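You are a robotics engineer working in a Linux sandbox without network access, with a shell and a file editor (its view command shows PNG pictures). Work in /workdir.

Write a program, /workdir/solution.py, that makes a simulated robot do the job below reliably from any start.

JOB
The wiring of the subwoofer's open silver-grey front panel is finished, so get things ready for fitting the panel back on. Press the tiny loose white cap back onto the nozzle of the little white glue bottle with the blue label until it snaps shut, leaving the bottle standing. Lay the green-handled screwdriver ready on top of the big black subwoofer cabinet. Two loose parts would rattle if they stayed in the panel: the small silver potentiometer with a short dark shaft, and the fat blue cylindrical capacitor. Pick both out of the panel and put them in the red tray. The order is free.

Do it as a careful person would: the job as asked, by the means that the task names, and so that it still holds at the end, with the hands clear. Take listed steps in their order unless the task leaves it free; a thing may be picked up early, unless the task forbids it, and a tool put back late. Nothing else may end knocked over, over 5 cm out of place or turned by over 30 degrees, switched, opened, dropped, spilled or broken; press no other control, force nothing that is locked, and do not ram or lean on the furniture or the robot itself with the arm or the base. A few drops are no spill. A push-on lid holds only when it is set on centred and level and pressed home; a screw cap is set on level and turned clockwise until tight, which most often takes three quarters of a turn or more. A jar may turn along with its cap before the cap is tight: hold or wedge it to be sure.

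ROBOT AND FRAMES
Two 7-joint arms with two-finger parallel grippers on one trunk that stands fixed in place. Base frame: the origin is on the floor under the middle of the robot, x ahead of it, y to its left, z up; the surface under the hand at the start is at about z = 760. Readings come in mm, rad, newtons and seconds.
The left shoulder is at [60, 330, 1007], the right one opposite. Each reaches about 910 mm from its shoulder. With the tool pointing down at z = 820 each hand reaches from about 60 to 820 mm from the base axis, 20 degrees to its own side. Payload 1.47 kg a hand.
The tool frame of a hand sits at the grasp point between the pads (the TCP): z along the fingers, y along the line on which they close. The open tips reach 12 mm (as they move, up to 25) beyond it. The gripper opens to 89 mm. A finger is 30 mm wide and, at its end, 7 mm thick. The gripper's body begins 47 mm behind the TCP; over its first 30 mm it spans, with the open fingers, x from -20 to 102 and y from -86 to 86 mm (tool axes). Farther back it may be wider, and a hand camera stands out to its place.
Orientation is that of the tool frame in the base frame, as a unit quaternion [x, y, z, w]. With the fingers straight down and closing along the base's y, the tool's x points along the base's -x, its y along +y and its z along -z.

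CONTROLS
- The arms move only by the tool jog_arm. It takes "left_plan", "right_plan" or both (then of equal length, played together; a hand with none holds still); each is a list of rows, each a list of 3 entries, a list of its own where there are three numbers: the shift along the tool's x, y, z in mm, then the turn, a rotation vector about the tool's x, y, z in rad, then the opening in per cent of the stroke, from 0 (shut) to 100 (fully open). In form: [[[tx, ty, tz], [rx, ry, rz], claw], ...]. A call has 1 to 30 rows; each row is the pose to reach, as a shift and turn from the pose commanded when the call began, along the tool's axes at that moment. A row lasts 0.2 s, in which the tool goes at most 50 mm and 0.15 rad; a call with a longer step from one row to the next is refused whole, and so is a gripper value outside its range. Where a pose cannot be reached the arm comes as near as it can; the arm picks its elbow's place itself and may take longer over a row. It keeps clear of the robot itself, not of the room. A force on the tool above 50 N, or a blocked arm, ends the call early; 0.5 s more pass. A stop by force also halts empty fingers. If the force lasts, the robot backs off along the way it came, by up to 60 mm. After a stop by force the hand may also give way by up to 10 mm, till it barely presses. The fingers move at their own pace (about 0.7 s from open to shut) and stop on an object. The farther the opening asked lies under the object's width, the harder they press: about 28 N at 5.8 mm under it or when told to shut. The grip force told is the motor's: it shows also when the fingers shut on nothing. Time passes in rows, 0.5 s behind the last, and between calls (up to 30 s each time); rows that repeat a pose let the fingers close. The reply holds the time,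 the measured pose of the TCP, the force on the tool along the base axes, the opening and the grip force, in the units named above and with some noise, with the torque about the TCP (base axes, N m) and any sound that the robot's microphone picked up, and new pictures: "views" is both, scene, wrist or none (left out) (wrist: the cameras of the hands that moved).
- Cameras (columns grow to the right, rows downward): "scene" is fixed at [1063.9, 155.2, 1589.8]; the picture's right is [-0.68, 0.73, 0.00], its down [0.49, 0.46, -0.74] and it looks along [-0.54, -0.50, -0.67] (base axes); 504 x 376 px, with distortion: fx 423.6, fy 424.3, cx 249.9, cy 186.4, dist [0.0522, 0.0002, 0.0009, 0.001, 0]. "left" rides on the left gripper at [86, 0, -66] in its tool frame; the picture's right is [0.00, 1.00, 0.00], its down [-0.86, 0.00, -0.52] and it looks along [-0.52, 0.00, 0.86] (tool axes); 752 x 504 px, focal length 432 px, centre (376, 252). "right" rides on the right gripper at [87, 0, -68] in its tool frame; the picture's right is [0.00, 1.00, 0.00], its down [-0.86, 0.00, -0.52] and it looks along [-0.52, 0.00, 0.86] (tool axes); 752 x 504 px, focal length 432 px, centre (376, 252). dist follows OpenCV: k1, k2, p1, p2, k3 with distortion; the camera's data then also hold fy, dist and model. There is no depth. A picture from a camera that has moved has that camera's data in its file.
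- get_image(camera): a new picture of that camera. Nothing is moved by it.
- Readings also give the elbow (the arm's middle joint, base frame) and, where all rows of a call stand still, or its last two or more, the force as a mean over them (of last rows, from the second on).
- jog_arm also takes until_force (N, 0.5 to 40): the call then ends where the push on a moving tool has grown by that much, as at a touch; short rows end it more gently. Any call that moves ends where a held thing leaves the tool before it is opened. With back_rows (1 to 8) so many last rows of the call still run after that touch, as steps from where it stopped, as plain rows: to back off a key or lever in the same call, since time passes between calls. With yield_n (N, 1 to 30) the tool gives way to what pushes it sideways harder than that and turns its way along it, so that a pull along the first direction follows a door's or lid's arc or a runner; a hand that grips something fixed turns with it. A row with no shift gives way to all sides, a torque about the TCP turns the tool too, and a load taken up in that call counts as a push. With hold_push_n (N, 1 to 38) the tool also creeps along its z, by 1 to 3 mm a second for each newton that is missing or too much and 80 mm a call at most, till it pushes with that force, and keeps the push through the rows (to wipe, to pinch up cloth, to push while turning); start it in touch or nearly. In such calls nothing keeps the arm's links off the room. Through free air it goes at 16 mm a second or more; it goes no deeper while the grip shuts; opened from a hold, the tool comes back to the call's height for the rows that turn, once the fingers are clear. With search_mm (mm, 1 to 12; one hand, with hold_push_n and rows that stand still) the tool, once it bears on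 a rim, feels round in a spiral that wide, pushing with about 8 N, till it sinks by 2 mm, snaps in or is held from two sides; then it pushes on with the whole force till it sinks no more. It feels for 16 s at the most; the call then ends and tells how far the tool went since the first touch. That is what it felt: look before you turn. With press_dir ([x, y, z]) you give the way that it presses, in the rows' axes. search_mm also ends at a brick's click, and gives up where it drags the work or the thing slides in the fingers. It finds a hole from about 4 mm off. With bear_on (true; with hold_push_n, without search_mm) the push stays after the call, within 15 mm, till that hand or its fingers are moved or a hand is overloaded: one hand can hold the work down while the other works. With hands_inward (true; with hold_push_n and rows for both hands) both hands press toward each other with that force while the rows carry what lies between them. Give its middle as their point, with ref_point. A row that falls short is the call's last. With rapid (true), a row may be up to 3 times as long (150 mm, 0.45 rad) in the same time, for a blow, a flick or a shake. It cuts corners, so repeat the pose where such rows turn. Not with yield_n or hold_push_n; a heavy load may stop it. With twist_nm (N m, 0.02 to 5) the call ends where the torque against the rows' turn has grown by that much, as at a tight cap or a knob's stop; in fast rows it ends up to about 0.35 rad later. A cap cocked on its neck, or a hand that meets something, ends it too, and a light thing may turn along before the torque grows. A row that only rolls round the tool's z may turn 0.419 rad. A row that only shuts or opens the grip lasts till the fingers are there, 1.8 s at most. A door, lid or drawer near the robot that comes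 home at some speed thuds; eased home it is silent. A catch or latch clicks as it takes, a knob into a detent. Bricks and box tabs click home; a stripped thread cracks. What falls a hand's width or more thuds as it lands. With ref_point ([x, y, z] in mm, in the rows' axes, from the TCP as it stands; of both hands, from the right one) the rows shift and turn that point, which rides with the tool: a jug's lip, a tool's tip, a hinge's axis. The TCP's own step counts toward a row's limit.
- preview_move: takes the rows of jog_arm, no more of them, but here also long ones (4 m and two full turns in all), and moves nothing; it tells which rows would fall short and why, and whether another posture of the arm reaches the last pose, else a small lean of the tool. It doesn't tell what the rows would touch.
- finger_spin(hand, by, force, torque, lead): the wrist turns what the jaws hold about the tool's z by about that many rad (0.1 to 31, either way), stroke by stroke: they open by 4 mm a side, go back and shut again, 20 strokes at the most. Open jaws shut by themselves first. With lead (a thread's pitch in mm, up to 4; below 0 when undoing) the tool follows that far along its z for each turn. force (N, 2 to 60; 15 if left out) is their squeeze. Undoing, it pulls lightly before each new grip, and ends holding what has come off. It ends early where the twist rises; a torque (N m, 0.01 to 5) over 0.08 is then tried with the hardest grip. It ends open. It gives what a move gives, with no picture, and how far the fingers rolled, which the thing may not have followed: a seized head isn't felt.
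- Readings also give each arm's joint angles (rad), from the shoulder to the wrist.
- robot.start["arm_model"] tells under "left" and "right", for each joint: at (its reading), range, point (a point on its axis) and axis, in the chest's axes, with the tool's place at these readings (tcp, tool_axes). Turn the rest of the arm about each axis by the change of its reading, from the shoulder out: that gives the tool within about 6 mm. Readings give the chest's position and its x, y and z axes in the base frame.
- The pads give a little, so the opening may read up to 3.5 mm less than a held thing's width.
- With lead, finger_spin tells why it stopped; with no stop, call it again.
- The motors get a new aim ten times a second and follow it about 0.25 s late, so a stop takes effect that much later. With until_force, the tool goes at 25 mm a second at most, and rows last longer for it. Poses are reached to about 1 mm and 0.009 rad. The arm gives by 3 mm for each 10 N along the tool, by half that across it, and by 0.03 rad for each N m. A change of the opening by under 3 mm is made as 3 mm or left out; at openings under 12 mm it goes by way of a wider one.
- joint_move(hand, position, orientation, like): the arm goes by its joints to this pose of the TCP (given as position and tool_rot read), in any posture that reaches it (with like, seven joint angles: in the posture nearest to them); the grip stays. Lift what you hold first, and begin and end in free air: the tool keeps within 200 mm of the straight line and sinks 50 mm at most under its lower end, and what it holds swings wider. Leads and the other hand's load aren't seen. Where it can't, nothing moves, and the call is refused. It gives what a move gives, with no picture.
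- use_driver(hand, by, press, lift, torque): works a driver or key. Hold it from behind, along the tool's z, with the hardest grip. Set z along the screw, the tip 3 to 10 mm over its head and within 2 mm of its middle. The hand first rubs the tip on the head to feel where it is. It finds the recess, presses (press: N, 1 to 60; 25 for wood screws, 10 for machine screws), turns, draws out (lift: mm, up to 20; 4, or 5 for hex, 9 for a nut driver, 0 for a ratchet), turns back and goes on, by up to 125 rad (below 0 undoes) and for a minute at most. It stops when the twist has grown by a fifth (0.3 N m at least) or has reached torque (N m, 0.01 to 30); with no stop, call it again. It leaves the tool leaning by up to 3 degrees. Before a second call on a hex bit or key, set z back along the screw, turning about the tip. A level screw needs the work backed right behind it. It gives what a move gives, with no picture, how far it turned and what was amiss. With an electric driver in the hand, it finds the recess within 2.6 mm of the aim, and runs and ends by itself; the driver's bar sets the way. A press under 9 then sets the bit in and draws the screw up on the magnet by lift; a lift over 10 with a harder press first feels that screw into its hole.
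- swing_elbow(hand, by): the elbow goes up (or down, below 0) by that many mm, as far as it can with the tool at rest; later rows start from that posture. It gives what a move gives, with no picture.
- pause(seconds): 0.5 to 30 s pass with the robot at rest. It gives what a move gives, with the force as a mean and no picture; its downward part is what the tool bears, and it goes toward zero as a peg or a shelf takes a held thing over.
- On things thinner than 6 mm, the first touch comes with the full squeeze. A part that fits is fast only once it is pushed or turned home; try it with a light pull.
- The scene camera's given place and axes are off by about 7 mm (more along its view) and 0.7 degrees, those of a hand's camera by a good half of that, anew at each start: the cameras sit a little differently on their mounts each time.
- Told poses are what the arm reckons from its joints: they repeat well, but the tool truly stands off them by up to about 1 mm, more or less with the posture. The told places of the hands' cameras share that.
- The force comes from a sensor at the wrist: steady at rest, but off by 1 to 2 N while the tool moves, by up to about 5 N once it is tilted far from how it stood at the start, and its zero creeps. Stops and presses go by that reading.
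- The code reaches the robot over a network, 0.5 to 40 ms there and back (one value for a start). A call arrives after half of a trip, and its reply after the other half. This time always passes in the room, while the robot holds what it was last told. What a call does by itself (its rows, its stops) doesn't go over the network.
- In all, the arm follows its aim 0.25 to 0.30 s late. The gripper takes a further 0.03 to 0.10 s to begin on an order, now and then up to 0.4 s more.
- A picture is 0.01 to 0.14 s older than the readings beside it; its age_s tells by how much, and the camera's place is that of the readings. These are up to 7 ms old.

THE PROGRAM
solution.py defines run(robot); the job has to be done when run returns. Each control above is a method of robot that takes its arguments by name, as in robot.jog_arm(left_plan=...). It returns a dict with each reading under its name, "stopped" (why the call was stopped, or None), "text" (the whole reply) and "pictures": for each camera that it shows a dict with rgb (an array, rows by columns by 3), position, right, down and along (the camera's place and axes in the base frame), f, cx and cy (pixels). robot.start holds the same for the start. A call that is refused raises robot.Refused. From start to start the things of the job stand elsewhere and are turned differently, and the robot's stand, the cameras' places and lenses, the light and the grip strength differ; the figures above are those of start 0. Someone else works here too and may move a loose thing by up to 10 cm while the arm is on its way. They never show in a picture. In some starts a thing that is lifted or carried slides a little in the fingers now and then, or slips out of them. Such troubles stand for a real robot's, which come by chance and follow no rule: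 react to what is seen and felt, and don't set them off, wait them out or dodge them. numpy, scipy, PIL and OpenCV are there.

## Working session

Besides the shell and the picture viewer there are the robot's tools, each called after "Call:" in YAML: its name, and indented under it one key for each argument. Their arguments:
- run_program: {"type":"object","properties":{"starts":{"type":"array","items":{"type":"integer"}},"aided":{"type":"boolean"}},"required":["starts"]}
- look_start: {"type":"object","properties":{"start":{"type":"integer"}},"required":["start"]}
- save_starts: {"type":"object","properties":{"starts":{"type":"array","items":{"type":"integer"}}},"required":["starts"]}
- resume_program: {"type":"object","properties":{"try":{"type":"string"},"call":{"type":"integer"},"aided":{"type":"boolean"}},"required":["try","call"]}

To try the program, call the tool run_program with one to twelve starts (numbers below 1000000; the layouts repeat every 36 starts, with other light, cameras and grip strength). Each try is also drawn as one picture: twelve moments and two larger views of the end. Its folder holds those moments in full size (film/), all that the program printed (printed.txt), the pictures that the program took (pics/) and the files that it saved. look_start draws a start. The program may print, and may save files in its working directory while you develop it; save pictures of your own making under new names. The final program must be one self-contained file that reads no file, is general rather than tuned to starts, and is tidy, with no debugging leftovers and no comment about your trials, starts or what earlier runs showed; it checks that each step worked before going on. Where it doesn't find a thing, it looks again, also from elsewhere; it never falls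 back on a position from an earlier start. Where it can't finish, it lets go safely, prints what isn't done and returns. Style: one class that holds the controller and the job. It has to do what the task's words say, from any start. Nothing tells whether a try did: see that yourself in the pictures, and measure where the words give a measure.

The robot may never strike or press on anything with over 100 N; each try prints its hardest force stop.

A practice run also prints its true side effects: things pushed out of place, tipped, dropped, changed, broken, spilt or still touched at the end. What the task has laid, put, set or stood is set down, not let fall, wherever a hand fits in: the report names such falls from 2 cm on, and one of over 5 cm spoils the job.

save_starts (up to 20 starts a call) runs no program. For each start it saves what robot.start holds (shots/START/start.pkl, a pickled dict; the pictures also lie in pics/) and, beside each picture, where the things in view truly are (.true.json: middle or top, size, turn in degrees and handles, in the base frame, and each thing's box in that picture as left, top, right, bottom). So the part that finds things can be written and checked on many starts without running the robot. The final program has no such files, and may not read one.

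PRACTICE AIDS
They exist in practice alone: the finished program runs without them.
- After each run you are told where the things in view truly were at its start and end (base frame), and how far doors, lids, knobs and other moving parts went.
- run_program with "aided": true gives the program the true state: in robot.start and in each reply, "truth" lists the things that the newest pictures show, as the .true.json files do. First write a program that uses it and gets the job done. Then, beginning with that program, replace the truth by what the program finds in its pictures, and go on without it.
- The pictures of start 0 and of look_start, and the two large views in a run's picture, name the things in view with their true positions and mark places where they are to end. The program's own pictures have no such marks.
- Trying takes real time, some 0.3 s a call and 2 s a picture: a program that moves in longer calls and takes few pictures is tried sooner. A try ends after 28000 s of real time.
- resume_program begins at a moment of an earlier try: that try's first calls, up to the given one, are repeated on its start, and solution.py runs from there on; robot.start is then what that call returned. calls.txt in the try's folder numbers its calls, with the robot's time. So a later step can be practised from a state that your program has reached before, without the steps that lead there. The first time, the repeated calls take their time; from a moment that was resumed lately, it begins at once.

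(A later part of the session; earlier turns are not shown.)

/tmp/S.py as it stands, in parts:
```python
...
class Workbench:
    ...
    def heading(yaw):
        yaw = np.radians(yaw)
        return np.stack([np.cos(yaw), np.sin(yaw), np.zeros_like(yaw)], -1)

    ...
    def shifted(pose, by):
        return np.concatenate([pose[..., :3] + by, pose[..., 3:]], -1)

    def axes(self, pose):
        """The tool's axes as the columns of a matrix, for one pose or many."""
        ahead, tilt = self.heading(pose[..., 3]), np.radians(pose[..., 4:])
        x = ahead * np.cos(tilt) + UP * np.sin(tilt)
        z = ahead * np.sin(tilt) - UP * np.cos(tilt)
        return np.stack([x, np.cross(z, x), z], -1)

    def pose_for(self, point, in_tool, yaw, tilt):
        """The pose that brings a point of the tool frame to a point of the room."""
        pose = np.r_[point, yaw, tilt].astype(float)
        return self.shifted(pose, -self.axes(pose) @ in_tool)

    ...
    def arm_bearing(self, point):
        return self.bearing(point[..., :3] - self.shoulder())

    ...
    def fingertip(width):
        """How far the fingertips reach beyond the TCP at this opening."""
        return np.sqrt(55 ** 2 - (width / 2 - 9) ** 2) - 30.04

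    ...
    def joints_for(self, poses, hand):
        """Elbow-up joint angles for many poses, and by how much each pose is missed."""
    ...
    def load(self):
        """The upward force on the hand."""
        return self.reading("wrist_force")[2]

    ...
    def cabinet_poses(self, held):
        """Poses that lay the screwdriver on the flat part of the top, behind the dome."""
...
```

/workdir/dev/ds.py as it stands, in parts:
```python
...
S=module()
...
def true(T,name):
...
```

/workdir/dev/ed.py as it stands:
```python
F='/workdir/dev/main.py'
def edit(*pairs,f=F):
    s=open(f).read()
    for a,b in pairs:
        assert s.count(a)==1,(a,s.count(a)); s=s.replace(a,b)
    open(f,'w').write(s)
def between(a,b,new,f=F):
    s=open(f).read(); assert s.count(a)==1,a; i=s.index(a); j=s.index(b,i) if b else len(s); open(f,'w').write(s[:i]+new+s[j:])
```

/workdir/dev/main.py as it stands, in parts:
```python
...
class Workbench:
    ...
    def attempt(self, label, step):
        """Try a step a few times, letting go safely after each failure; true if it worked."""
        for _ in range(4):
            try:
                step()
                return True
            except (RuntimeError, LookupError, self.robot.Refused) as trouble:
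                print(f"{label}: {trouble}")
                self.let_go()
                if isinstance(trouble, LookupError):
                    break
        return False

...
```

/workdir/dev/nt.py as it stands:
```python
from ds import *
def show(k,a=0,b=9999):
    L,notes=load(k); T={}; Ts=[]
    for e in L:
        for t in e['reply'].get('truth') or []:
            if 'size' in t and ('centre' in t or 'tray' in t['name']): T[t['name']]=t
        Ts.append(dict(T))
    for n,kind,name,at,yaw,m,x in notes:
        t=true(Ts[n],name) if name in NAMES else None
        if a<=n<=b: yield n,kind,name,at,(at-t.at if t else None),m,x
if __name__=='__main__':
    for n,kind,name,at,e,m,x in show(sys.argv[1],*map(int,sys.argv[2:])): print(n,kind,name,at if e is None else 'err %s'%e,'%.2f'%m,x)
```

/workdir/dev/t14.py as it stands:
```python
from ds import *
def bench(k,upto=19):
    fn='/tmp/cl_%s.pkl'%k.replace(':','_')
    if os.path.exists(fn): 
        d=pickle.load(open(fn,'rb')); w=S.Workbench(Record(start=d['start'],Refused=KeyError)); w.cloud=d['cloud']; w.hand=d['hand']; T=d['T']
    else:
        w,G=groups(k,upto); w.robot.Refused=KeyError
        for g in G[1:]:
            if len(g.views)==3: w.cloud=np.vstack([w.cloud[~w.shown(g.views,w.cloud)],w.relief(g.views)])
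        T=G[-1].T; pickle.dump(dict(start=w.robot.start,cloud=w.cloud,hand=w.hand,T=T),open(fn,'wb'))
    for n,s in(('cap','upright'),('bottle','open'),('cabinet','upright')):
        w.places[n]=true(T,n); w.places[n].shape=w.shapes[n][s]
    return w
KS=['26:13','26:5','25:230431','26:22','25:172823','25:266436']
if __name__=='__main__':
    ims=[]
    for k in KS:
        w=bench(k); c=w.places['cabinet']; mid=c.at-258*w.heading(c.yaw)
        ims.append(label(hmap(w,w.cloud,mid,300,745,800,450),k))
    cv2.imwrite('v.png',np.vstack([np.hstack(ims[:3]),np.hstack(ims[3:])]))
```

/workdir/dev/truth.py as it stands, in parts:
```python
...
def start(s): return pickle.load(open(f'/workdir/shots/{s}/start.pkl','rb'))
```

View /workdir/dev/v.png

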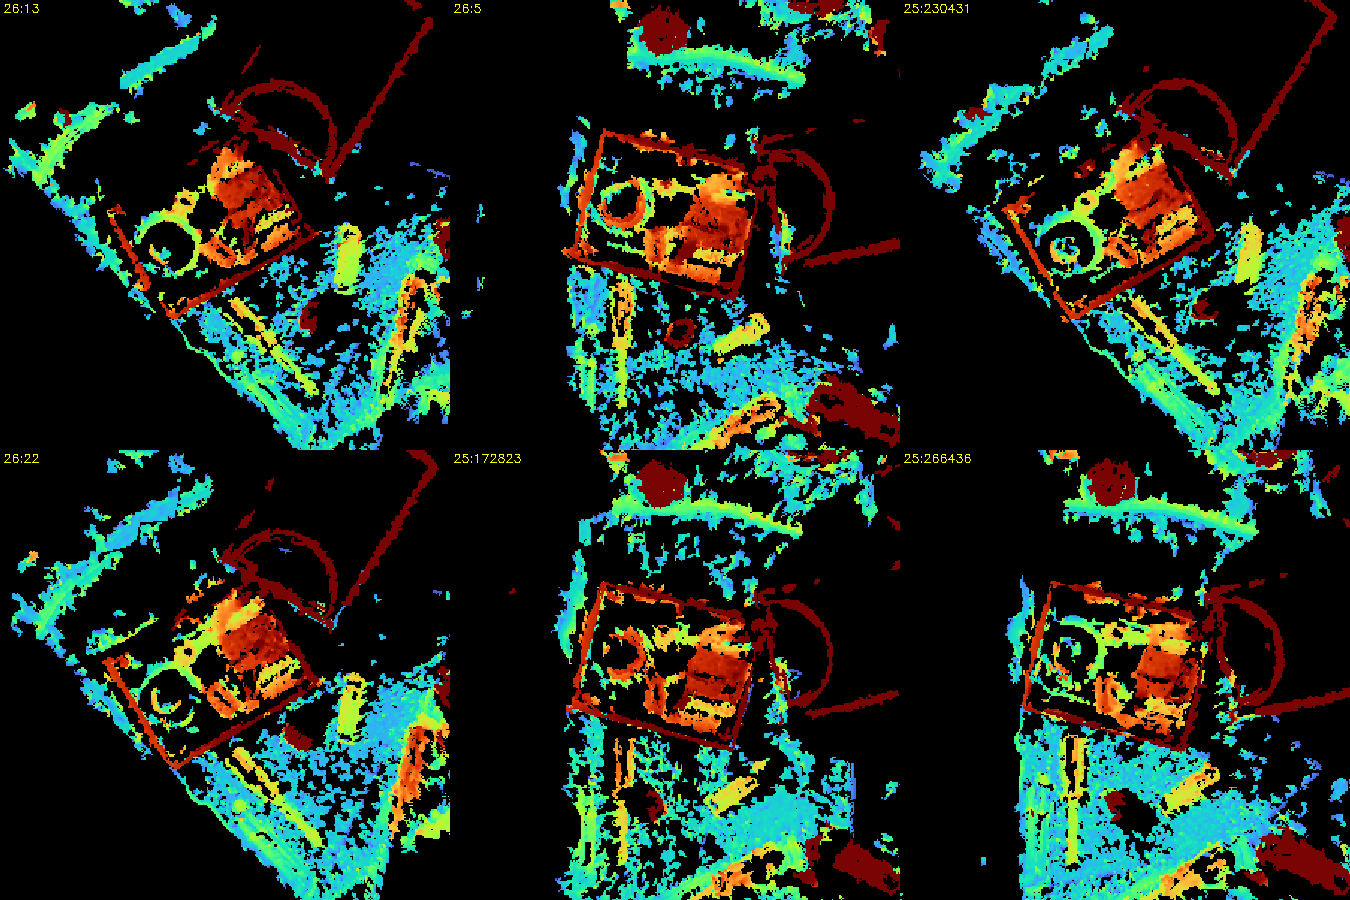

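```bash
cd /workdir/dev && cat > t15.py <<'E'
from t14 import *
w=bench('26:13')
for cap in((692,28),(728,-7),(763,-42)):
  for tilt in(0,5,10,15):
    out=[]
    for dz in(0,45,100,125):
        p=w.pose_for(np.r_[cap,766.7+dz],(-10,0,21),w.arm_bearing(np.r_[cap,0.]),tilt)
        j,m=w.joints_for(p[None],'left'); out.append('%.2f/%.0f'%(j[0,3],m[0]))
    print(cap,tilt,*out)
print(np.array(w.robot.start['arm_model']['left']['range']).round(2).tolist())
E
python3 t15.py
```

```text
(692, 28) 0 0.82/0 0.76/0 0.62/24 0.62/73
(692, 28) 5 1.08/0 1.05/0 0.97/0 0.91/0
(692, 28) 10 1.27/0 1.25/0 1.19/0 1.15/0
(692, 28) 15 1.42/0 1.41/0 1.36/0 1.32/0
(728, -7) 0 0.62/246 0.62/273 0.62/334 0.62/398
(728, -7) 5 0.62/174 0.62/182 0.62/210 0.62/218
(728, -7) 10 0.79/0 0.75/0 0.62/18 0.62/63
(728, -7) 15 1.05/0 1.03/0 0.96/0 0.91/0
(763, -42) 0 0.62/708 0.62/877 0.62/884 0.62/889
(763, -42) 5 0.62/358 0.62/385 0.62/503 0.62/732
(763, -42) 10 0.62/190 0.62/224 0.62/297 0.62/324
(763, -42) 15 0.62/193 0.62/196 0.62/217 0.62/233
[[-3.05, 3.05], [-2.02, 2.06], [-3.05, 3.05], [-0.05, 3.16], [-3.05, 3.05], [-1.66, 3.11], [-3.05, 3.05]]
```

```bash
cd /workdir/dev && python3 - <<'E'
from ed import *
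edit(("except (RuntimeError, LookupError, self.robot.Refused) as trouble:","except (RuntimeError, LookupError, ValueError, self.robot.Refused) as trouble:"))
E
cp main.py main_v4.py; cp main.py ../solution.py; python3 -m py_compile ../solution.py; python3 -m pyflakes ../solution.py 2>&1 | head; awk 'length>120' ../solution.py | wc -l; grep -n "truth\|open(\|pickle\|imwrite\|import " ../solution.py; cat rp.py; python3 -c "print([(s,s%36) for s in [302441+7201*k for k in range(12)]])"
```

```text
python3.13: No module named pyflakes
0
6:from contextlib import suppress
7:from functools import partial
8:from operator import itemgetter
9:from types import SimpleNamespace as Record
11:import cv2
12:import numpy as np
13:from scipy import ndimage
14:from scipy.optimize import least_squares
15:from scipy.spatial.transform import Rotation
import sys,glob,cv2,numpy as np
d=glob.glob('/workdir/runs/%03d_start%s'%(int(sys.argv[1]),sys.argv[2]))[0]; ims=[]
for n in sys.argv[3:]:
    f=glob.glob(d+'/pics/%03d_*.png'%int(n))[0]; im=cv2.resize(cv2.imread(f),(500,335),interpolation=cv2.INTER_AREA); cv2.putText(im,n,(3,14),0,.5,(0,255,255),1); ims.append(im)
while len(ims)%3: ims.append(ims[0]*0)
cv2.imwrite('/workdir/dev/v.png',np.vstack([np.hstack(ims[i:i+3]) for i in range(0,len(ims),3)]))
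[(302441, 5), (309642, 6), (316843, 7), (324044, 8), (331245, 9), (338446, 10), (345647, 11), (352848, 12), (360049, 13), (367250, 14), (374451, 15), (381652, 16)]
```

Call:
run_program:
  starts: [302441,309642,316843,324044,331245,338446,345647,352848,360049,367250,374451,381652]

```text
start 302441: the program ran to its end; ended at 311 s after 123 calls; force stops 0; side effects: none; picture: runs/027_start302441/film.png
truly, at the start (base frame, mm): instant glue bottle middle [427.0, -474.0, 811.0], turned 54.0 degrees; green screwdriver middle [350.0, -495.0, 774.0], turned -90.0 degrees; subwoofer cabinet middle [673.0, -276.0, 880.0], turned -78.0 degrees; loose potentiometer middle [406.0, -276.0, 783.0], turned -90.0 degrees; red scrap tray top [370.0, 20.0, 763.0], turned -90.0 degrees; blue capacitor middle [394.0, -357.0, 784.0], turned 0.0 degrees; red solder spool middle [392.0, -78.0, 800.0], turned 110.0 degrees; red scrap tray middle [370.0, 20.0, 772.0], turned -90.0 degrees; satellite speaker middle [590.0, 3.0, 836.0], turned 107.0 degrees; ribbon cable wire middle [507.0, -269.0, 831.0]; ribbon cable wire middle [509.0, -271.0, 831.0]; ribbon cable wire middle [510.0, -273.0, 832.0]; ribbon cable wire middle [511.0, -275.0, 833.0]
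truly, at the end (base frame, mm): instant glue bottle middle [427.0, -475.0, 811.0], turned 54.0 degrees; green screwdriver middle [715.0, -261.0, 1004.0], turned 14.0 degrees; subwoofer cabinet middle [673.0, -276.0, 880.0], turned -78.0 degrees; loose potentiometer middle [370.0, 45.0, 776.0], turned -11.0 degrees; red scrap tray top [370.0, 20.0, 763.0], turned -90.0 degrees; blue capacitor middle [367.0, 2.0, 775.0], turned 2.0 degrees; red solder spool middle [392.0, -78.0, 800.0], turned 110.0 degrees; red scrap tray middle [370.0, 20.0, 772.0], turned -90.0 degrees; speaker mains cord middle [447.0, -129.0, 716.0]; satellite speaker middle [590.0, 3.0, 836.0], turned 107.0 degrees; black key fob middle [481.0, 190.0, 764.0], turned -125.0 degrees; speaker switch middle [257.0, -64.0, 626.0], turned to -11.0 degrees (shut -11.0, open 11.0); speaker plug middle [250.0, -128.0, 618.0], turned -90.0 degrees; ribbon cable wire middle [506.0, -274.0, 836.0]; ribbon cable wire middle [510.0, -274.0, 833.0]; ribbon cable wire middle [511.0, -276.0, 834.0]
truly, parts that move: speaker switch turns from -11 (shut) to 11 (open) degrees: -11 at the start, -11 to -11 on the way, -11 at the end

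start 309642: the program ran to its end; ended at 288 s after 121 calls; force stops 0; side effects: none; picture: runs/027_start309642/film.png
truly, at the start (base frame, mm): instant glue bottle middle [797.0, 87.0, 811.0], turned 130.0 degrees; green screwdriver middle [739.0, 39.0, 774.0], turned -45.0 degrees; subwoofer cabinet middle [812.0, 422.0, 880.0], turned -32.0 degrees; loose potentiometer middle [624.0, 234.0, 783.0], turned -45.0 degrees; red scrap tray top [389.0, 417.0, 763.0], turned -45.0 degrees; blue capacitor middle [672.0, 168.0, 784.0], turned 45.0 degrees
truly, at the end (base frame, mm): instant glue bottle middle [797.0, 87.0, 811.0], turned 130.0 degrees; green screwdriver middle [835.0, 455.0, 1004.0], turned 49.0 degrees; subwoofer cabinet middle [812.0, 422.0, 880.0], turned -32.0 degrees; loose potentiometer middle [373.0, 431.0, 776.0], turned -31.0 degrees; red scrap tray top [389.0, 417.0, 763.0], turned -45.0 degrees; blue capacitor middle [407.0, 399.0, 775.0], turned 47.0 degrees; red scrap tray middle [389.0, 417.0, 772.0], turned -45.0 degrees; red solder spool middle [474.0, 364.0, 800.0], turned 155.0 degrees; satellite speaker middle [557.0, 561.0, 836.0], turned 152.0 degrees; speaker mains cord middle [549.0, 366.0, 716.0]; white speaker wire middle [613.0, 550.0, 776.0]; satellite speaker middle [508.0, 771.0, 836.0], turned 162.0 degrees; satellite speaker middle [600.0, 709.0, 836.0], turned 155.0 degrees; speaker switch middle [368.0, 278.0, 626.0], turned to -11.0 degrees (shut -11.0, open 11.0); ribbon cable wire middle [690.0, 310.0, 831.0]; ribbon cable wire middle [693.0, 310.0, 831.0]
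truly, parts that move: speaker switch turns from -11 (shut) to 11 (open) degrees: -11 at the start, -11 to -11 on the way, -11 at the end

start 316843: the program ran to its end; ended at 296 s after 120 calls; force stops 0; side effects: none; picture: runs/027_start316843/film.png
truly, at the start (base frame, mm): instant glue bottle middle [750.0, 100.0, 811.0], turned 99.0 degrees; green screwdriver middle [704.0, 75.0, 774.0], turned -45.0 degrees; subwoofer cabinet middle [777.0, 457.0, 880.0], turned -32.0 degrees; loose potentiometer middle [588.0, 269.0, 783.0], turned -45.0 degrees; red scrap tray top [353.0, 453.0, 763.0], turned -45.0 degrees; blue capacitor middle [637.0, 204.0, 784.0], turned 45.0 degrees
truly, at the end (base frame, mm): instant glue bottle middle [750.0, 101.0, 811.0], turned 99.0 degrees; green screwdriver middle [802.0, 497.0, 1004.0], turned 57.0 degrees; subwoofer cabinet middle [777.0, 457.0, 880.0], turned -32.0 degrees; loose potentiometer middle [372.0, 435.0, 776.0], turned -135.0 degrees; red scrap tray top [354.0, 453.0, 763.0], turned -45.0 degrees; blue capacitor middle [336.0, 470.0, 775.0], turned -134.0 degrees; red scrap tray middle [354.0, 453.0, 772.0], turned -45.0 degrees; black key fob middle [312.0, 651.0, 764.0], turned -80.0 degrees; red solder spool middle [438.0, 399.0, 800.0], turned 155.0 degrees; satellite speaker middle [521.0, 596.0, 836.0], turned 152.0 degrees; black motorbike key middle [155.0, 693.0, 763.0], turned -45.0 degrees; bunch of keys middle [219.0, 801.0, 766.0], turned -45.0 degrees; speaker mains cord middle [513.0, 402.0, 716.0]; black phone middle [318.0, 812.0, 764.0], turned 35.0 degrees; satellite speaker middle [472.0, 806.0, 836.0], turned 162.0 degrees; satellite speaker middle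 [565.0, 745.0, 836.0], turned 155.0 degrees
truly, parts that move: speaker switch turns from -11 (shut) to 11 (open) degrees: -11 at the start, -11 to -11 on the way, -11 at the end

start 324044: the program ran to its end; ended at 292 s after 121 calls; force stops 0; side effects: none; picture: runs/027_start324044/film.png
truly, at the start (base frame, mm): instant glue bottle middle [798.0, 89.0, 811.0], turned -163.0 degrees; green screwdriver middle [739.0, 39.0, 774.0], turned -45.0 degrees; subwoofer cabinet middle [812.0, 422.0, 880.0], turned -32.0 degrees; loose potentiometer middle [624.0, 234.0, 783.0], turned -45.0 degrees; red scrap tray top [389.0, 417.0, 763.0], turned -45.0 degrees; blue capacitor middle [672.0, 168.0, 784.0], turned 45.0 degrees
truly, at the end (base frame, mm): instant glue bottle middle [798.0, 89.0, 811.0], turned -163.0 degrees; green screwdriver middle [827.0, 464.0, 1004.0], turned 48.0 degrees; subwoofer cabinet middle [812.0, 422.0, 880.0], turned -32.0 degrees; loose potentiometer middle [371.0, 435.0, 776.0], turned -136.0 degrees; red scrap tray top [389.0, 417.0, 763.0], turned -45.0 degrees; blue capacitor middle [410.0, 404.0, 775.0], turned -132.0 degrees; red solder spool middle [474.0, 364.0, 800.0], turned 155.0 degrees; red scrap tray middle [389.0, 417.0, 772.0], turned -45.0 degrees; speaker mains cord middle [549.0, 366.0, 716.0]; satellite speaker middle [557.0, 561.0, 836.0], turned 152.0 degrees; ribbon cable wire middle [690.0, 310.0, 831.0]; ribbon cable wire middle [693.0, 310.0, 831.0]; ribbon cable wire middle [695.0, 309.0, 832.0]; ribbon cable wire middle [698.0, 309.0, 833.0]; silver front panel middle [656.0, 208.0, 785.0], turned -60.0 degrees; lilac wire middle [693.0, 222.0, 792.0]
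truly, parts that move: speaker switch turns from -11 (shut) to 11 (open) degrees: -11 at the start, -11 to -11 on the way, -11 at the end

start 331245: the program ran to its end; ended at 288 s after 121 calls; force stops 0; side effects: none; picture: runs/027_start331245/film.png
truly, at the start (base frame, mm): instant glue bottle middle [776.0, 77.0, 811.0], turned 23.0 degrees; green screwdriver middle [739.0, 39.0, 774.0], turned -45.0 degrees; subwoofer cabinet middle [812.0, 422.0, 880.0], turned -32.0 degrees; loose potentiometer middle [624.0, 234.0, 783.0], turned -45.0 degrees; red scrap tray top [389.0, 417.0, 763.0], turned -45.0 degrees; blue capacitor middle [672.0, 168.0, 784.0], turned 45.0 degrees
truly, at the end (base frame, mm): instant glue bottle middle [776.0, 77.0, 811.0], turned 23.0 degrees; green screwdriver middle [832.0, 466.0, 1004.0], turned 47.0 degrees; subwoofer cabinet middle [812.0, 422.0, 880.0], turned -32.0 degrees; loose potentiometer middle [373.0, 435.0, 776.0], turned -131.0 degrees; red scrap tray top [389.0, 417.0, 763.0], turned -45.0 degrees; blue capacitor middle [408.0, 406.0, 775.0], turned 46.0 degrees; red solder spool middle [474.0, 364.0, 800.0], turned 155.0 degrees; red scrap tray middle [389.0, 417.0, 772.0], turned -45.0 degrees; speaker mains cord middle [549.0, 366.0, 716.0]; satellite speaker middle [557.0, 561.0, 836.0], turned 152.0 degrees; ribbon cable wire middle [690.0, 310.0, 831.0]; ribbon cable wire middle [693.0, 310.0, 831.0]; ribbon cable wire middle [695.0, 309.0, 832.0]; ribbon cable wire middle [698.0, 309.0, 833.0]; silver front panel middle [656.0, 208.0, 785.0], turned -60.0 degrees; lilac wire middle [693.0, 222.0, 792.0]
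truly, parts that move: speaker switch turns from -11 (shut) to 11 (open) degrees: -11 at the start, -11 to -11 on the way, -11 at the end

start 338446: the program ran to its end; ended at 296 s after 124 calls; force stops 0; side effects: none; picture: runs/027_start338446/film.png
truly, at the start (base frame, mm): instant glue bottle middle [655.0, -500.0, 811.0], turned 29.0 degrees; green screwdriver middle [600.0, -495.0, 774.0], turned -90.0 degrees; subwoofer cabinet middle [923.0, -276.0, 880.0], turned -78.0 degrees; loose potentiometer middle [656.0, -276.0, 783.0], turned -90.0 degrees; red scrap tray top [620.0, 20.0, 763.0], turned -90.0 degrees; blue capacitor middle [644.0, -357.0, 784.0], turned 0.0 degrees
truly, at the end (base frame, mm): instant glue bottle middle [656.0, -500.0, 811.0], turned 29.0 degrees; green screwdriver middle [937.0, -272.0, 1006.0], turned 3.0 degrees; subwoofer cabinet middle [923.0, -276.0, 880.0], turned -78.0 degrees; loose potentiometer middle [620.0, 43.0, 776.0], turned -62.0 degrees; red scrap tray top [620.0, 20.0, 763.0], turned -90.0 degrees; blue capacitor middle [622.0, -4.0, 775.0], turned 1.0 degrees; red solder spool middle [642.0, -78.0, 800.0], turned 110.0 degrees; red scrap tray middle [620.0, 20.0, 772.0], turned -90.0 degrees; speaker mains cord middle [697.0, -129.0, 716.0]; satellite speaker middle [840.0, 2.0, 836.0], turned 107.0 degrees; ribbon cable wire middle [757.0, -270.0, 831.0]; ribbon cable wire middle [759.0, -271.0, 831.0]; ribbon cable wire middle [760.0, -274.0, 832.0]; ribbon cable wire middle [761.0, -276.0, 833.0]; silver front panel middle [661.0, -317.0, 785.0], turned -105.0 degrees; speaker switch middle [507.0, -64.0, 626.0], turned to -11.0 degrees (shut -11.0, open 11.0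)
truly, parts that move: speaker switch turns from -11 (shut) to 11 (open) degrees: -11 at the start, -11 to -11 on the way, -11 at the end
potentiometer in the tray: the fingers met something beside the potentiometer

start 345647: the program ran to its end; ended at 280 s after 113 calls; force stops 0; side effects: none; picture: runs/027_start345647/film.png
truly, at the start (base frame, mm): instant glue bottle middle [599.0, -552.0, 811.0], turned -135.0 degrees; green screwdriver middle [550.0, -545.0, 774.0], turned -90.0 degrees; subwoofer cabinet middle [873.0, -326.0, 880.0], turned -78.0 degrees; loose potentiometer middle [606.0, -326.0, 783.0], turned -90.0 degrees; red scrap tray top [570.0, -30.0, 763.0], turned -90.0 degrees; blue capacitor middle [594.0, -407.0, 784.0], turned 0.0 degrees
truly, at the end (base frame, mm): instant glue bottle middle [600.0, -552.0, 811.0], turned -135.0 degrees; green screwdriver middle [901.0, -329.0, 1004.0], turned 1.0 degrees; subwoofer cabinet middle [873.0, -326.0, 880.0], turned -78.0 degrees; loose potentiometer middle [571.0, -5.0, 776.0], turned -180.0 degrees; red scrap tray top [570.0, -30.0, 763.0], turned -90.0 degrees; blue capacitor middle [577.0, -54.0, 774.0], turned -177.0 degrees; red solder spool middle [592.0, -128.0, 800.0], turned 110.0 degrees; red scrap tray middle [570.0, -30.0, 772.0], turned -90.0 degrees; speaker mains cord middle [647.0, -179.0, 716.0]; satellite speaker middle [790.0, -47.0, 836.0], turned 107.0 degrees; ribbon cable wire middle [707.0, -319.0, 831.0]; silver front panel middle [611.0, -367.0, 785.0], turned -105.0 degrees; speaker switch middle [457.0, -114.0, 626.0], turned to -11.0 degrees (shut -11.0, open 11.0); lilac wire middle [647.0, -384.0, 792.0]; white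 speaker wire middle [823.0, -95.0, 776.0]; speaker plug middle [450.0, -178.0, 618.0], turned -90.0 degrees
truly, parts that move: speaker switch turns from -11 (shut) to 11 (open) degrees: -11 at the start, -11 to -11 on the way, -11 at the end

start 352848: the program ran to its end; ended at 281 s after 120 calls; force stops 0; side effects: none; picture: runs/027_start352848/film.png
truly, at the start (base frame, mm): instant glue bottle middle [755.0, 102.0, 811.0], turned 168.0 degrees; green screwdriver middle [739.0, 39.0, 774.0], turned -45.0 degrees; subwoofer cabinet middle [812.0, 422.0, 880.0], turned -33.0 degrees; loose potentiometer middle [624.0, 233.0, 783.0], turned -45.0 degrees; red scrap tray top [389.0, 417.0, 763.0], turned -45.0 degrees; blue capacitor middle [672.0, 168.0, 784.0], turned 45.0 degrees
truly, at the end (base frame, mm): instant glue bottle middle [755.0, 102.0, 811.0], turned 168.0 degrees; green screwdriver middle [835.0, 453.0, 1004.0], turned 55.0 degrees; subwoofer cabinet middle [812.0, 422.0, 880.0], turned -33.0 degrees; loose potentiometer middle [370.0, 432.0, 776.0], turned -42.0 degrees; red scrap tray top [389.0, 417.0, 763.0], turned -45.0 degrees; blue capacitor middle [407.0, 402.0, 775.0], turned 45.0 degrees; red solder spool middle [474.0, 363.0, 800.0], turned 155.0 degrees; red scrap tray middle [389.0, 417.0, 772.0], turned -45.0 degrees; speaker mains cord middle [549.0, 366.0, 716.0]; satellite speaker middle [557.0, 561.0, 836.0], turned 152.0 degrees; ribbon cable wire middle [690.0, 309.0, 831.0]; ribbon cable wire middle [693.0, 310.0, 831.0]; ribbon cable wire middle [695.0, 309.0, 832.0]; ribbon cable wire middle [698.0, 308.0, 833.0]; silver front panel middle [656.0, 208.0, 785.0], turned -60.0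 degrees; lilac wire middle [693.0, 222.0, 792.0]
truly, parts that move: speaker switch turns from -11 (shut) to 11 (open) degrees: -11 at the start, -11 to -11 on the way, -11 at the end

start 360049: the program ran to its end; ended at 290 s after 125 calls; force stops 0; side effects: none; picture: runs/027_start360049/film.png
truly, at the start (base frame, mm): instant glue bottle middle [826.0, 46.0, 811.0], turned -112.0 degrees; green screwdriver middle [774.0, 4.0, 774.0], turned -45.0 degrees; subwoofer cabinet middle [848.0, 387.0, 880.0], turned -32.0 degrees; loose potentiometer middle [659.0, 198.0, 783.0], turned -45.0 degrees; red scrap tray top [424.0, 382.0, 763.0], turned -45.0 degrees; blue capacitor middle [708.0, 133.0, 784.0], turned 45.0 degrees
truly, at the end (base frame, mm): instant glue bottle middle [826.0, 46.0, 811.0], turned -112.0 degrees; green screwdriver middle [865.0, 428.0, 1004.0], turned 28.0 degrees; subwoofer cabinet middle [848.0, 387.0, 880.0], turned -32.0 degrees; loose potentiometer middle [409.0, 400.0, 776.0], turned 119.0 degrees; red scrap tray top [424.0, 382.0, 763.0], turned -45.0 degrees; blue capacitor middle [440.0, 366.0, 775.0], turned 49.0 degrees; red scrap tray middle [424.0, 382.0, 772.0], turned -45.0 degrees; red solder spool middle [509.0, 328.0, 800.0], turned 155.0 degrees; black key fob middle [382.0, 580.0, 764.0], turned -80.0 degrees; satellite speaker middle [592.0, 526.0, 836.0], turned 152.0 degrees; speaker mains cord middle [584.0, 331.0, 716.0]; white speaker wire middle [649.0, 515.0, 776.0]; black motorbike key middle [226.0, 622.0, 763.0], turned -45.0 degrees; speaker switch middle [403.0, 242.0, 626.0], turned to -11.0 degrees (shut -11.0, open 11.0); bunch of keys middle [290.0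, 731.0, 766.0], turned -45.0 degrees; black phone middle [388.0, 741.0, 764.0], turned 35.0 degrees
truly, parts that move: speaker switch turns from -11 (shut) to 11 (open) degrees: -11 at the start, -11 to -11 on the way, -11 at the end

start 367250: the program ran to its end; ended at 317 s after 123 calls; force stops 0; side effects: none; picture: runs/027_start367250/film.png
truly, at the start (base frame, mm): instant glue bottle middle [783.0, 66.0, 811.0], turned -49.0 degrees; green screwdriver middle [739.0, 39.0, 774.0], turned -45.0 degrees; subwoofer cabinet middle [812.0, 422.0, 880.0], turned -32.0 degrees; loose potentiometer middle [624.0, 234.0, 783.0], turned -45.0 degrees; red scrap tray top [389.0, 417.0, 763.0], turned -45.0 degrees; blue capacitor middle [672.0, 168.0, 784.0], turned 45.0 degrees; red solder spool middle [474.0, 364.0, 800.0], turned 155.0 degrees; red scrap tray middle [389.0, 417.0, 772.0], turned -45.0 degrees
truly, at the end (base frame, mm): instant glue bottle middle [783.0, 66.0, 811.0], turned -49.0 degrees; green screwdriver middle [832.0, 463.0, 1004.0], turned 46.0 degrees; subwoofer cabinet middle [812.0, 422.0, 880.0], turned -32.0 degrees; loose potentiometer middle [370.0, 438.0, 776.0], turned -135.0 degrees; red scrap tray top [389.0, 417.0, 763.0], turned -45.0 degrees; blue capacitor middle [409.0, 401.0, 775.0], turned 48.0 degrees; red solder spool middle [474.0, 364.0, 800.0], turned 155.0 degrees; red scrap tray middle [389.0, 417.0, 772.0], turned -45.0 degrees; speaker mains cord middle [549.0, 366.0, 716.0]; satellite speaker middle [557.0, 561.0, 836.0], turned 152.0 degrees; ribbon cable wire middle [690.0, 310.0, 831.0]; ribbon cable wire middle [693.0, 310.0, 831.0]; ribbon cable wire middle [695.0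, 309.0, 832.0]; ribbon cable wire middle [698.0, 309.0, 833.0]; silver front panel middle [656.0, 208.0, 785.0], turned -60.0 degrees; lilac wire middle [693.0, 222.0, 792.0]
truly, parts that move: speaker switch turns from -11 (shut) to 11 (open) degrees: -11 at the start, -11 to -11 on the way, -11 at the end

start 374451: the program ran to its end; ended at 287 s after 119 calls; force stops 0; side effects: none; picture: runs/027_start374451/film.png
truly, at the start (base frame, mm): instant glue bottle middle [832.0, 57.0, 811.0], turned -173.0 degrees; green screwdriver middle [774.0, 4.0, 774.0], turned -45.0 degrees; subwoofer cabinet middle [848.0, 387.0, 880.0], turned -32.0 degrees; loose potentiometer middle [659.0, 198.0, 783.0], turned -45.0 degrees; red scrap tray top [424.0, 382.0, 763.0], turned -45.0 degrees; blue capacitor middle [708.0, 133.0, 784.0], turned 45.0 degrees
truly, at the end (base frame, mm): instant glue bottle middle [832.0, 57.0, 811.0], turned -173.0 degrees; green screwdriver middle [867.0, 430.0, 1004.0], turned 28.0 degrees; subwoofer cabinet middle [848.0, 387.0, 880.0], turned -32.0 degrees; loose potentiometer middle [444.0, 369.0, 776.0], turned 127.0 degrees; red scrap tray top [424.0, 382.0, 763.0], turned -45.0 degrees; blue capacitor middle [408.0, 401.0, 775.0], turned -136.0 degrees; red scrap tray middle [424.0, 382.0, 772.0], turned -45.0 degrees; black key fob middle [382.0, 580.0, 764.0], turned -80.0 degrees; red solder spool middle [509.0, 328.0, 800.0], turned 155.0 degrees; satellite speaker middle [592.0, 526.0, 836.0], turned 152.0 degrees; black motorbike key middle [226.0, 622.0, 763.0], turned -45.0 degrees; bunch of keys middle [290.0, 731.0, 766.0], turned -45.0 degrees; black phone middle [388.0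, 741.0, 764.0], turned 35.0 degrees; speaker mains cord middle [584.0, 331.0, 716.0]; satellite speaker middle [543.0, 735.0, 836.0], turned 162.0 degrees; satellite speaker middle [635.0, 674.0, 836.0], turned 155.0 degrees
truly, parts that move: speaker switch turns from -11 (shut) to 11 (open) degrees: -11 at the start, -11 to -11 on the way, -11 at the end

start 381652: the program ran to its end; ended at 289 s after 124 calls; force stops 0; side effects: none; picture: runs/027_start381652/film.png
truly, at the start (base frame, mm): instant glue bottle middle [775.0, 68.0, 811.0], turned -100.0 degrees; green screwdriver middle [739.0, 39.0, 774.0], turned -45.0 degrees; subwoofer cabinet middle [812.0, 422.0, 880.0], turned -33.0 degrees; loose potentiometer middle [624.0, 233.0, 783.0], turned -45.0 degrees; red scrap tray top [389.0, 417.0, 763.0], turned -45.0 degrees; blue capacitor middle [672.0, 168.0, 784.0], turned 45.0 degrees
truly, at the end (base frame, mm): instant glue bottle middle [775.0, 68.0, 811.0], turned -100.0 degrees; green screwdriver middle [828.0, 467.0, 1004.0], turned 49.0 degrees; subwoofer cabinet middle [812.0, 422.0, 880.0], turned -33.0 degrees; loose potentiometer middle [368.0, 435.0, 776.0], turned -131.0 degrees; red scrap tray top [389.0, 417.0, 763.0], turned -45.0 degrees; blue capacitor middle [405.0, 402.0, 775.0], turned -135.0 degrees; red scrap tray middle [389.0, 417.0, 772.0], turned -45.0 degrees; red solder spool middle [474.0, 363.0, 800.0], turned 155.0 degrees; satellite speaker middle [557.0, 561.0, 836.0], turned 152.0 degrees; speaker mains cord middle [549.0, 366.0, 716.0]; white speaker wire middle [614.0, 550.0, 776.0]; speaker switch middle [368.0, 278.0, 626.0], turned to -11.0 degrees (shut -11.0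, open 11.0); speaker plug middle [409.0, 228.0, 618.0], turned -45.0 degrees; silver front panel middle [656.0, 208.0, 785.0], turned -60.0 degrees
truly, parts that move: speaker switch turns from -11 (shut) to 11 (open) degrees: -11 at the start, -11 to -11 on the way, -11 at the end
```

```bash
cd /workdir/dev && cmp main.py ../solution.py && echo same; sed -n 1,100p ../runs/027_start338446/calls.txt | cut -c1-170 | sed -n '28,92p'; ls ../runs/027_start338446/pics | grep png | tr '\n' ' '; cat ../runs/027_start338446/pics/006_right.json
```

```text
same
28 71.6 s jog_arm
29 73.2 s jog_arm
30 78.3 s jog_arm
31 79.6 s jog_arm
32 81.0 s jog_arm
33 82.4 s jog_arm
34 83.7 s jog_arm
35 85.1 s jog_arm
36 86.4 s jog_arm
37 87.8 s jog_arm
38 89.4 s jog_arm
39 91.1 s jog_arm
40 93.1 s jog_arm
41 94.4 s jog_arm
42 96.0 s jog_arm
43 97.6 s jog_arm
44 101.8 s jog_arm
45 103.2 s jog_arm
46 104.8 s jog_arm
47 106.5 s jog_arm
48 113.4 s jog_arm
49 115.3 s jog_arm
50 116.9 s jog_arm
51 120.9 s jog_arm
52 122.7 s jog_arm
53 125.0 s jog_arm
54 127.6 s jog_arm
55 131.6 s jog_arm
56 133.0 s jog_arm
57 139.1 s jog_arm
58 140.6 s jog_arm
59 142.8 s jog_arm
60 144.8 s jog_arm
61 146.1 s jog_arm
62 147.7 s jog_arm
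63 149.5 s jog_arm
64 155.2 s jog_arm
65 156.5 s jog_arm
66 158.3 s jog_arm
67 160.3 s jog_arm
68 164.3 s jog_arm
69 165.9 s joint_move
70 168.4 s jog_arm
71 169.7 s jog_arm
72 171.3 s jog_arm
73 173.1 s jog_arm
74 177.4 s jog_arm
75 179.4 s jog_arm
76 181.0 s jog_arm
77 184.4 s jog_arm
78 186.6 s jog_arm
79 187.9 s jog_arm
80 189.3 s jog_arm
81 190.9 s jog_arm
82 192.6 s jog_arm
83 199.2 s jog_arm
84 201.0 s jog_arm
85 202.6 s jog_arm
86 206.4 s jog_arm
87 207.9 s jog_arm
88 210.3 s jog_arm
89 211.6 s jog_arm
90 214.3 s jog_arm
91 215.7 s jog_arm
92 218.8 s jog_arm
000_left.png 000_right.png 000_scene.png 006_right.png 007_right.png 008_right.png 011_right.png 013_right.png 014_right.png 017_right.png 018_right.png 019_right.png 022_right.png 023_right.png 024_right.png 027_right.png 036_right.png 054_right.png 056_right.png 057_right.png 060_right.png 061_right.png 062_right.png 065_right.png 080_right.png 081_right.png 083_right.png 085_right.png 087_right.png 088_right.png 093_right.png 094_right.png 095_right.png 098_right.png 104_right.png 105_right.png 106_right.png 109_right.png 117_right.png 126_right.png 127_right.png 128_right.png 131_right.png 132_right.png 133_right.png 136_right.png 144_right.png 153_right.png 154_right.png 155_right.png {"position": [807.1, -284.4, 1332.7], "right": [0.062, -0.9981, 0.0029], "down": [-0.9384, -0.0593, -0.3403], "along": [0.3398, 0.0184, -0.9403], "f": 431.8, "cx": 376.0, "cy": 252.0, "age_s": 0.014}
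```

```bash
cd /workdir/dev && cat > capchk.py <<'E'
import sys,glob,json,cv2,numpy as np
def bottle(s):
    for f in glob.glob(f'/workdir/shots/{s%36}/pics/*.true.json'):
        j=json.load(open(f)); j=j['things'] if isinstance(j,dict) else j
        for t in j:
            if 'glue bottle' in t['name']: return np.r_[t['centre'][:2],848.]
ims=[]
for d in sorted(glob.glob('/workdir/runs/%03d_*'%int(sys.argv[1])),key=lambda f:int(f.split('start')[1])):
    s=int(d.split('start')[1]); b=bottle(s); best=None
    for f in sorted(glob.glob(d+'/pics/*.png'))[16:]:
        c=json.load(open(f[:-3]+'json')); r=b-c['position']; q=np.array([c['right'],c['down'],c['along']])@r
        u,v=q[:2]/q[2]*c['f']+[c['cx'],c['cy']]; h=int(26*c['f']/q[2]); sc=np.hypot(*r[:2])/(r@r)
        if q[2]>0 and h<u<752-h and h<v<330 and (best is None or sc>best[0]): best=sc,f,int(u),int(v),h
    _,f,u,v,h=best; im=cv2.resize(cv2.imread(f)[v-h:v+h,u-h:u+h],(200,200),interpolation=cv2.INTER_CUBIC)
    cv2.putText(im,'%d@%s'%(s,f.split('/')[-1][:3]),(3,12),0,.4,(0,0,255),1); ims.append(im)
while len(ims)%6: ims.append(ims[0]*0)
cv2.imwrite('v1.png',np.vstack([np.hstack(ims[i:i+6]) for i in range(0,len(ims),6)]))
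E
python3 capchk.py 27; python3 rp.py 27 338446 65 81 95 98 106 109
```

```text
(no output)
```

View /workdir/dev/v1.png

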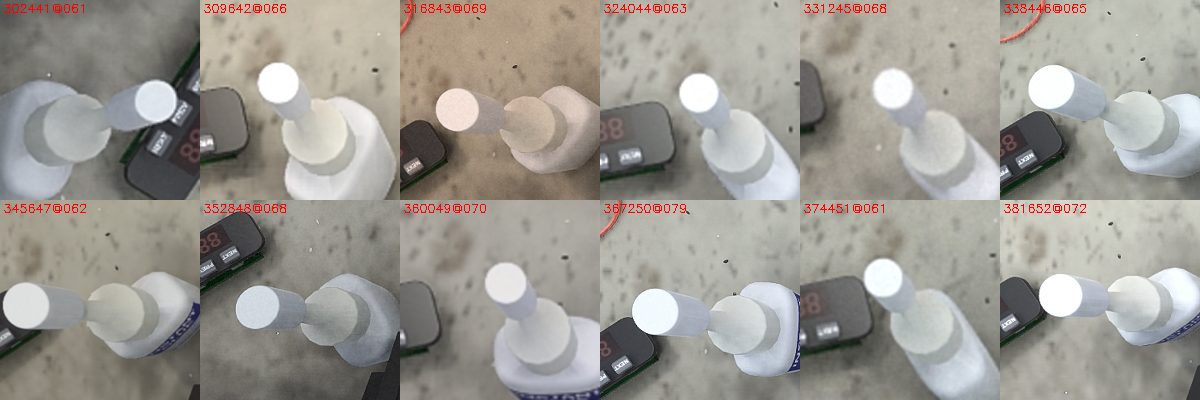

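View /workdir/dev/v.png

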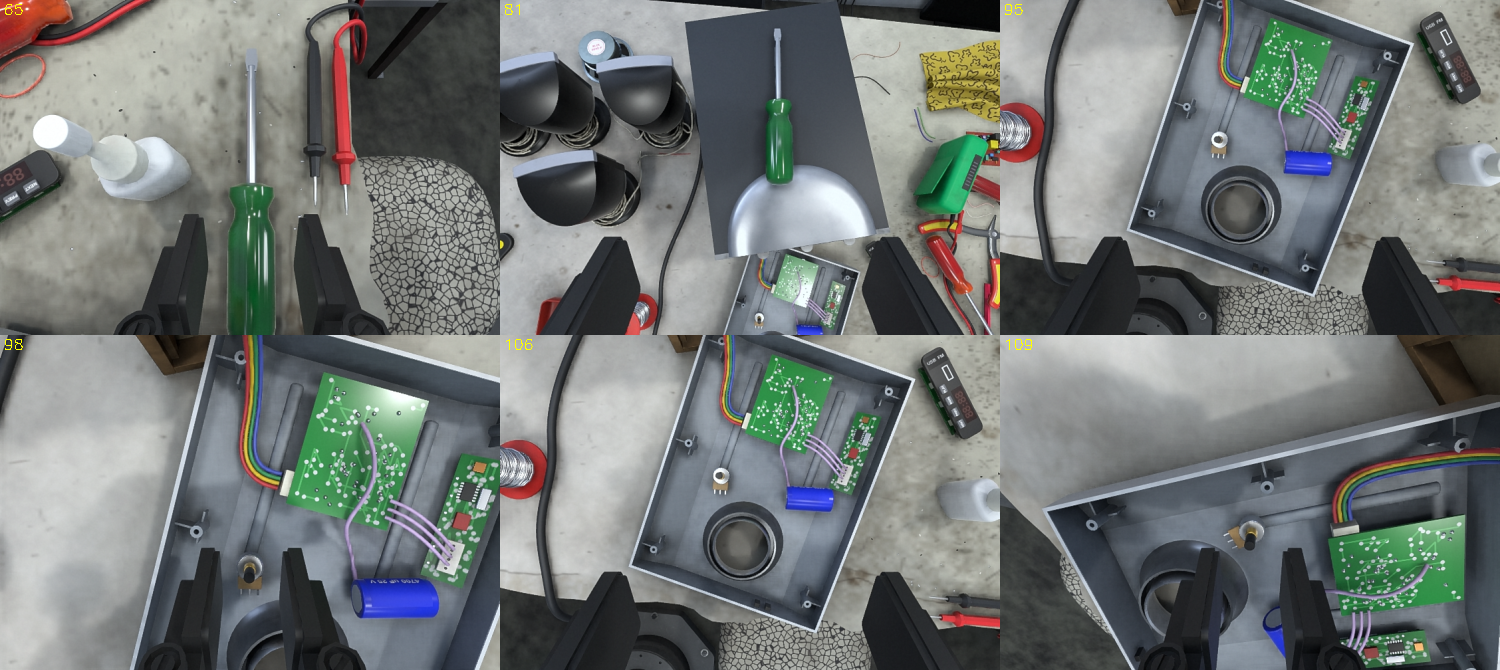

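```bash
cd /workdir/dev && for s in 79210 172823 295240; do python3 nt.py 25:$s 46 66 | grep plan; done; python3 lg.py 25:79210 50 62 'green screwdriver' | cut -c1-190; cat > t16.py <<'E'
from t14 import *
w=bench('25:172823'); w.places['cabinet'].at[2]=992
for tilt in(20,30,40,50):
  for shift in(0,-13,-20,-28):
    lean,across=np.radians(tilt),max(-10,-.6*tilt); below=(10.5-(14+across)*np.sin(lean))/np.cos(lean)
    p=w.pose_for(shift*w.heading(0.),np.array([across,0,w.fingertip(26)-below]),0,tilt); grip=-p[:3]@w.axes(p)
    P,c=w.cabinet_poses(Record(grip=grip,tilt=tilt)); c=c.reshape(3,-1); P=P.reshape(3,-1,5)
    best=P[range(3),c.argmin(1)]; j,m=w.joints_for(w.shifted(best,42*S.UP),w.hand)
    print(tilt,shift,c.min(1).round(1),best[:,3].round(),'raised miss',m.round(),j[:,3].round(2))
E
python3 t16.py
```

```text
51 plan delivery [ 894.7 -273.4 1023.     2.    40. ] 6.13 
53 plan plan_grasp [ 598.7 -451.9  790.5  270.    40. ] 10.90 
59 plan delivery [ 892.8 -274.  1022.4    3.7   40. ] 5.80 
48 plan plan_grasp [ 599.2 -451.2  790.5  270.3   40. ] 10.40 
54 plan delivery [ 893.5 -273.9 1022.8    1.5   40. ] 5.90 
50 117 pick:screwdriv/set_opening [ 600.3 -448.7  791. ] [-0.1 -0.   0.5] 23.5    (array([ 600., -495.,  774.]), -90.0, 0)
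51 119 lay_screwdrive/pick:screwdriv [ 600.1 -448.7  830.7] [-0.3  0.  -0.3] 23.5    (array([ 599., -495.,  813.]), -90.0, 0)
52 122 lay_screwdrive/rise_to [ 599.9 -450.5 1065.4] [ 0.   0.1 -0.5] 23.5    (array([ 599., -497., 1045.]), -90.0, 1)
53 126 travel/cross_to [ 892.9 -273.9 1065.1] [ 0.1  0.4 -0.7] 23.5    (array([ 938., -273., 1043.]), 2.0, 1)
54 126 lay_screwdrive/travel [ 892.9 -274.  1064.9] [ 0.2  0.1 -0.8] 23.5    (array([ 938., -273., 1043.]), 2.0, 1)
55 131 lay_screwdrive/set_down [ 893.6 -272.7 1032.8] [0.  0.2 0.5] 23.5 stopped in row 23 (right hand): the forc   (array([ 939., -272., 1011.]), 2.0, 1)
56 133 release/set_opening [ 894.4 -273.  1032.9] [ 0.2  0.  -0.1] 36.7    (array([ 940., -278., 1004.]), 1.0, 27)
57 135 release/rise_to [ 891.3 -272.  1072.9] [ 0.  -0.1  0. ] 36.7    (array([ 940., -278., 1004.]), 1.0, 30)
58 137 untwist/cross_to [ 880.3 -274.6 1078.5] [0.3 0.2 0.6] 36.7    (array([ 940., -278., 1004.]), 1.0, 30)
59 141 untwist/swing_to [ 479.1 -301.4 1159.2] [0. 0. 0.] 36.7    (array([ 940., -278., 1004.]), 1.0, 30)
60 144 travel/cross_to [ 826.2 -277.  1177. ] [ 0.1 -0.1  0.2] 88.3    (array([ 940., -278., 1004.]), 1.0, 30)
61 145 inspect/travel [ 826.5 -277.4 1177.9] [ 0.2 -0.1 -0.1] 88.3   P (array([ 940., -278., 1004.]), 1.0, 30)
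62 147 confirm:screwd/inspect [ 796.3 -251.9 1176.5] [ 0.2  0.2 -0.2] 88.3   P (array([ 940., -278., 1004.]), 1.0, 30)
20 0 [505.3 504.9 507.3] [ 2.  2. 12.] raised miss [1045. 1036.  859.] [0.6 0.6 0.6]
20 -13 [502.8 504.8 507.3] [12. 12. 12.] raised miss [1037.  908.  550.] [0.6 0.6 0.6]
20 -20 [502.8 504.8 507.3] [12. 12. 12.] raised miss [1000.  727.  463.] [0.6 0.6 0.6]
20 -28 [502.8 504.8 507.3] [12. 12. 12.] raised miss [833. 550. 403.] [0.6 0.6 0.6]
30 0 [502.8 504.8 507.3] [12. 12. 12.] raised miss [387. 333. 242.] [0.6 0.6 0.6]
30 -13 [502.8 504.8 507.3] [12. 12. 12.] raised miss [327. 253. 259.] [0.6 0.6 0.6]
30 -20 [502.8 504.8 507.3] [12. 12. 12.] raised miss [283. 212. 233.] [0.6 0.6 0.6]
30 -28 [502.8 504.8 507.3] [12. 12. 12.] raised miss [236. 259. 204.] [0.6 0.6 0.6]
40 0 [502.8 504.8   6. ] [12. 12.  2.] raised miss [250. 209.  57.] [0.6 0.6 0.6]
40 -13 [502.8   3.9   4.5] [12.  2. 12.] raised miss [206.  71.   0.] [0.6 0.6 0.7]
40 -20 [502.8   2.7   4.5] [12.  2. 12.] raised miss [186.   4.   0.] [0.6 0.6 0.8]
40 -28 [1.3 2.  4.5] [ 2. 12. 12.] raised miss [46.  0.  0.] [0.6 0.7 0.9]
50 0 [0.7 2.  4.5] [ 2. 12. 12.] raised miss [0. 0. 0.] [0.7 0.8 1. ]
50 -13 [0.  2.  4.6] [12. 12. 12.] raised miss [0. 0. 0.] [0.8 1.  1.1]
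50 -20 [0.  2.  4.6] [12. 12. 22.] raised miss [0. 0. 0.] [0.9 1.1 1.1]
50 -28 [0.  2.1 4.6] [12. 12. 22.] raised miss [0. 0. 0.] [1.  1.1 1.1]
```

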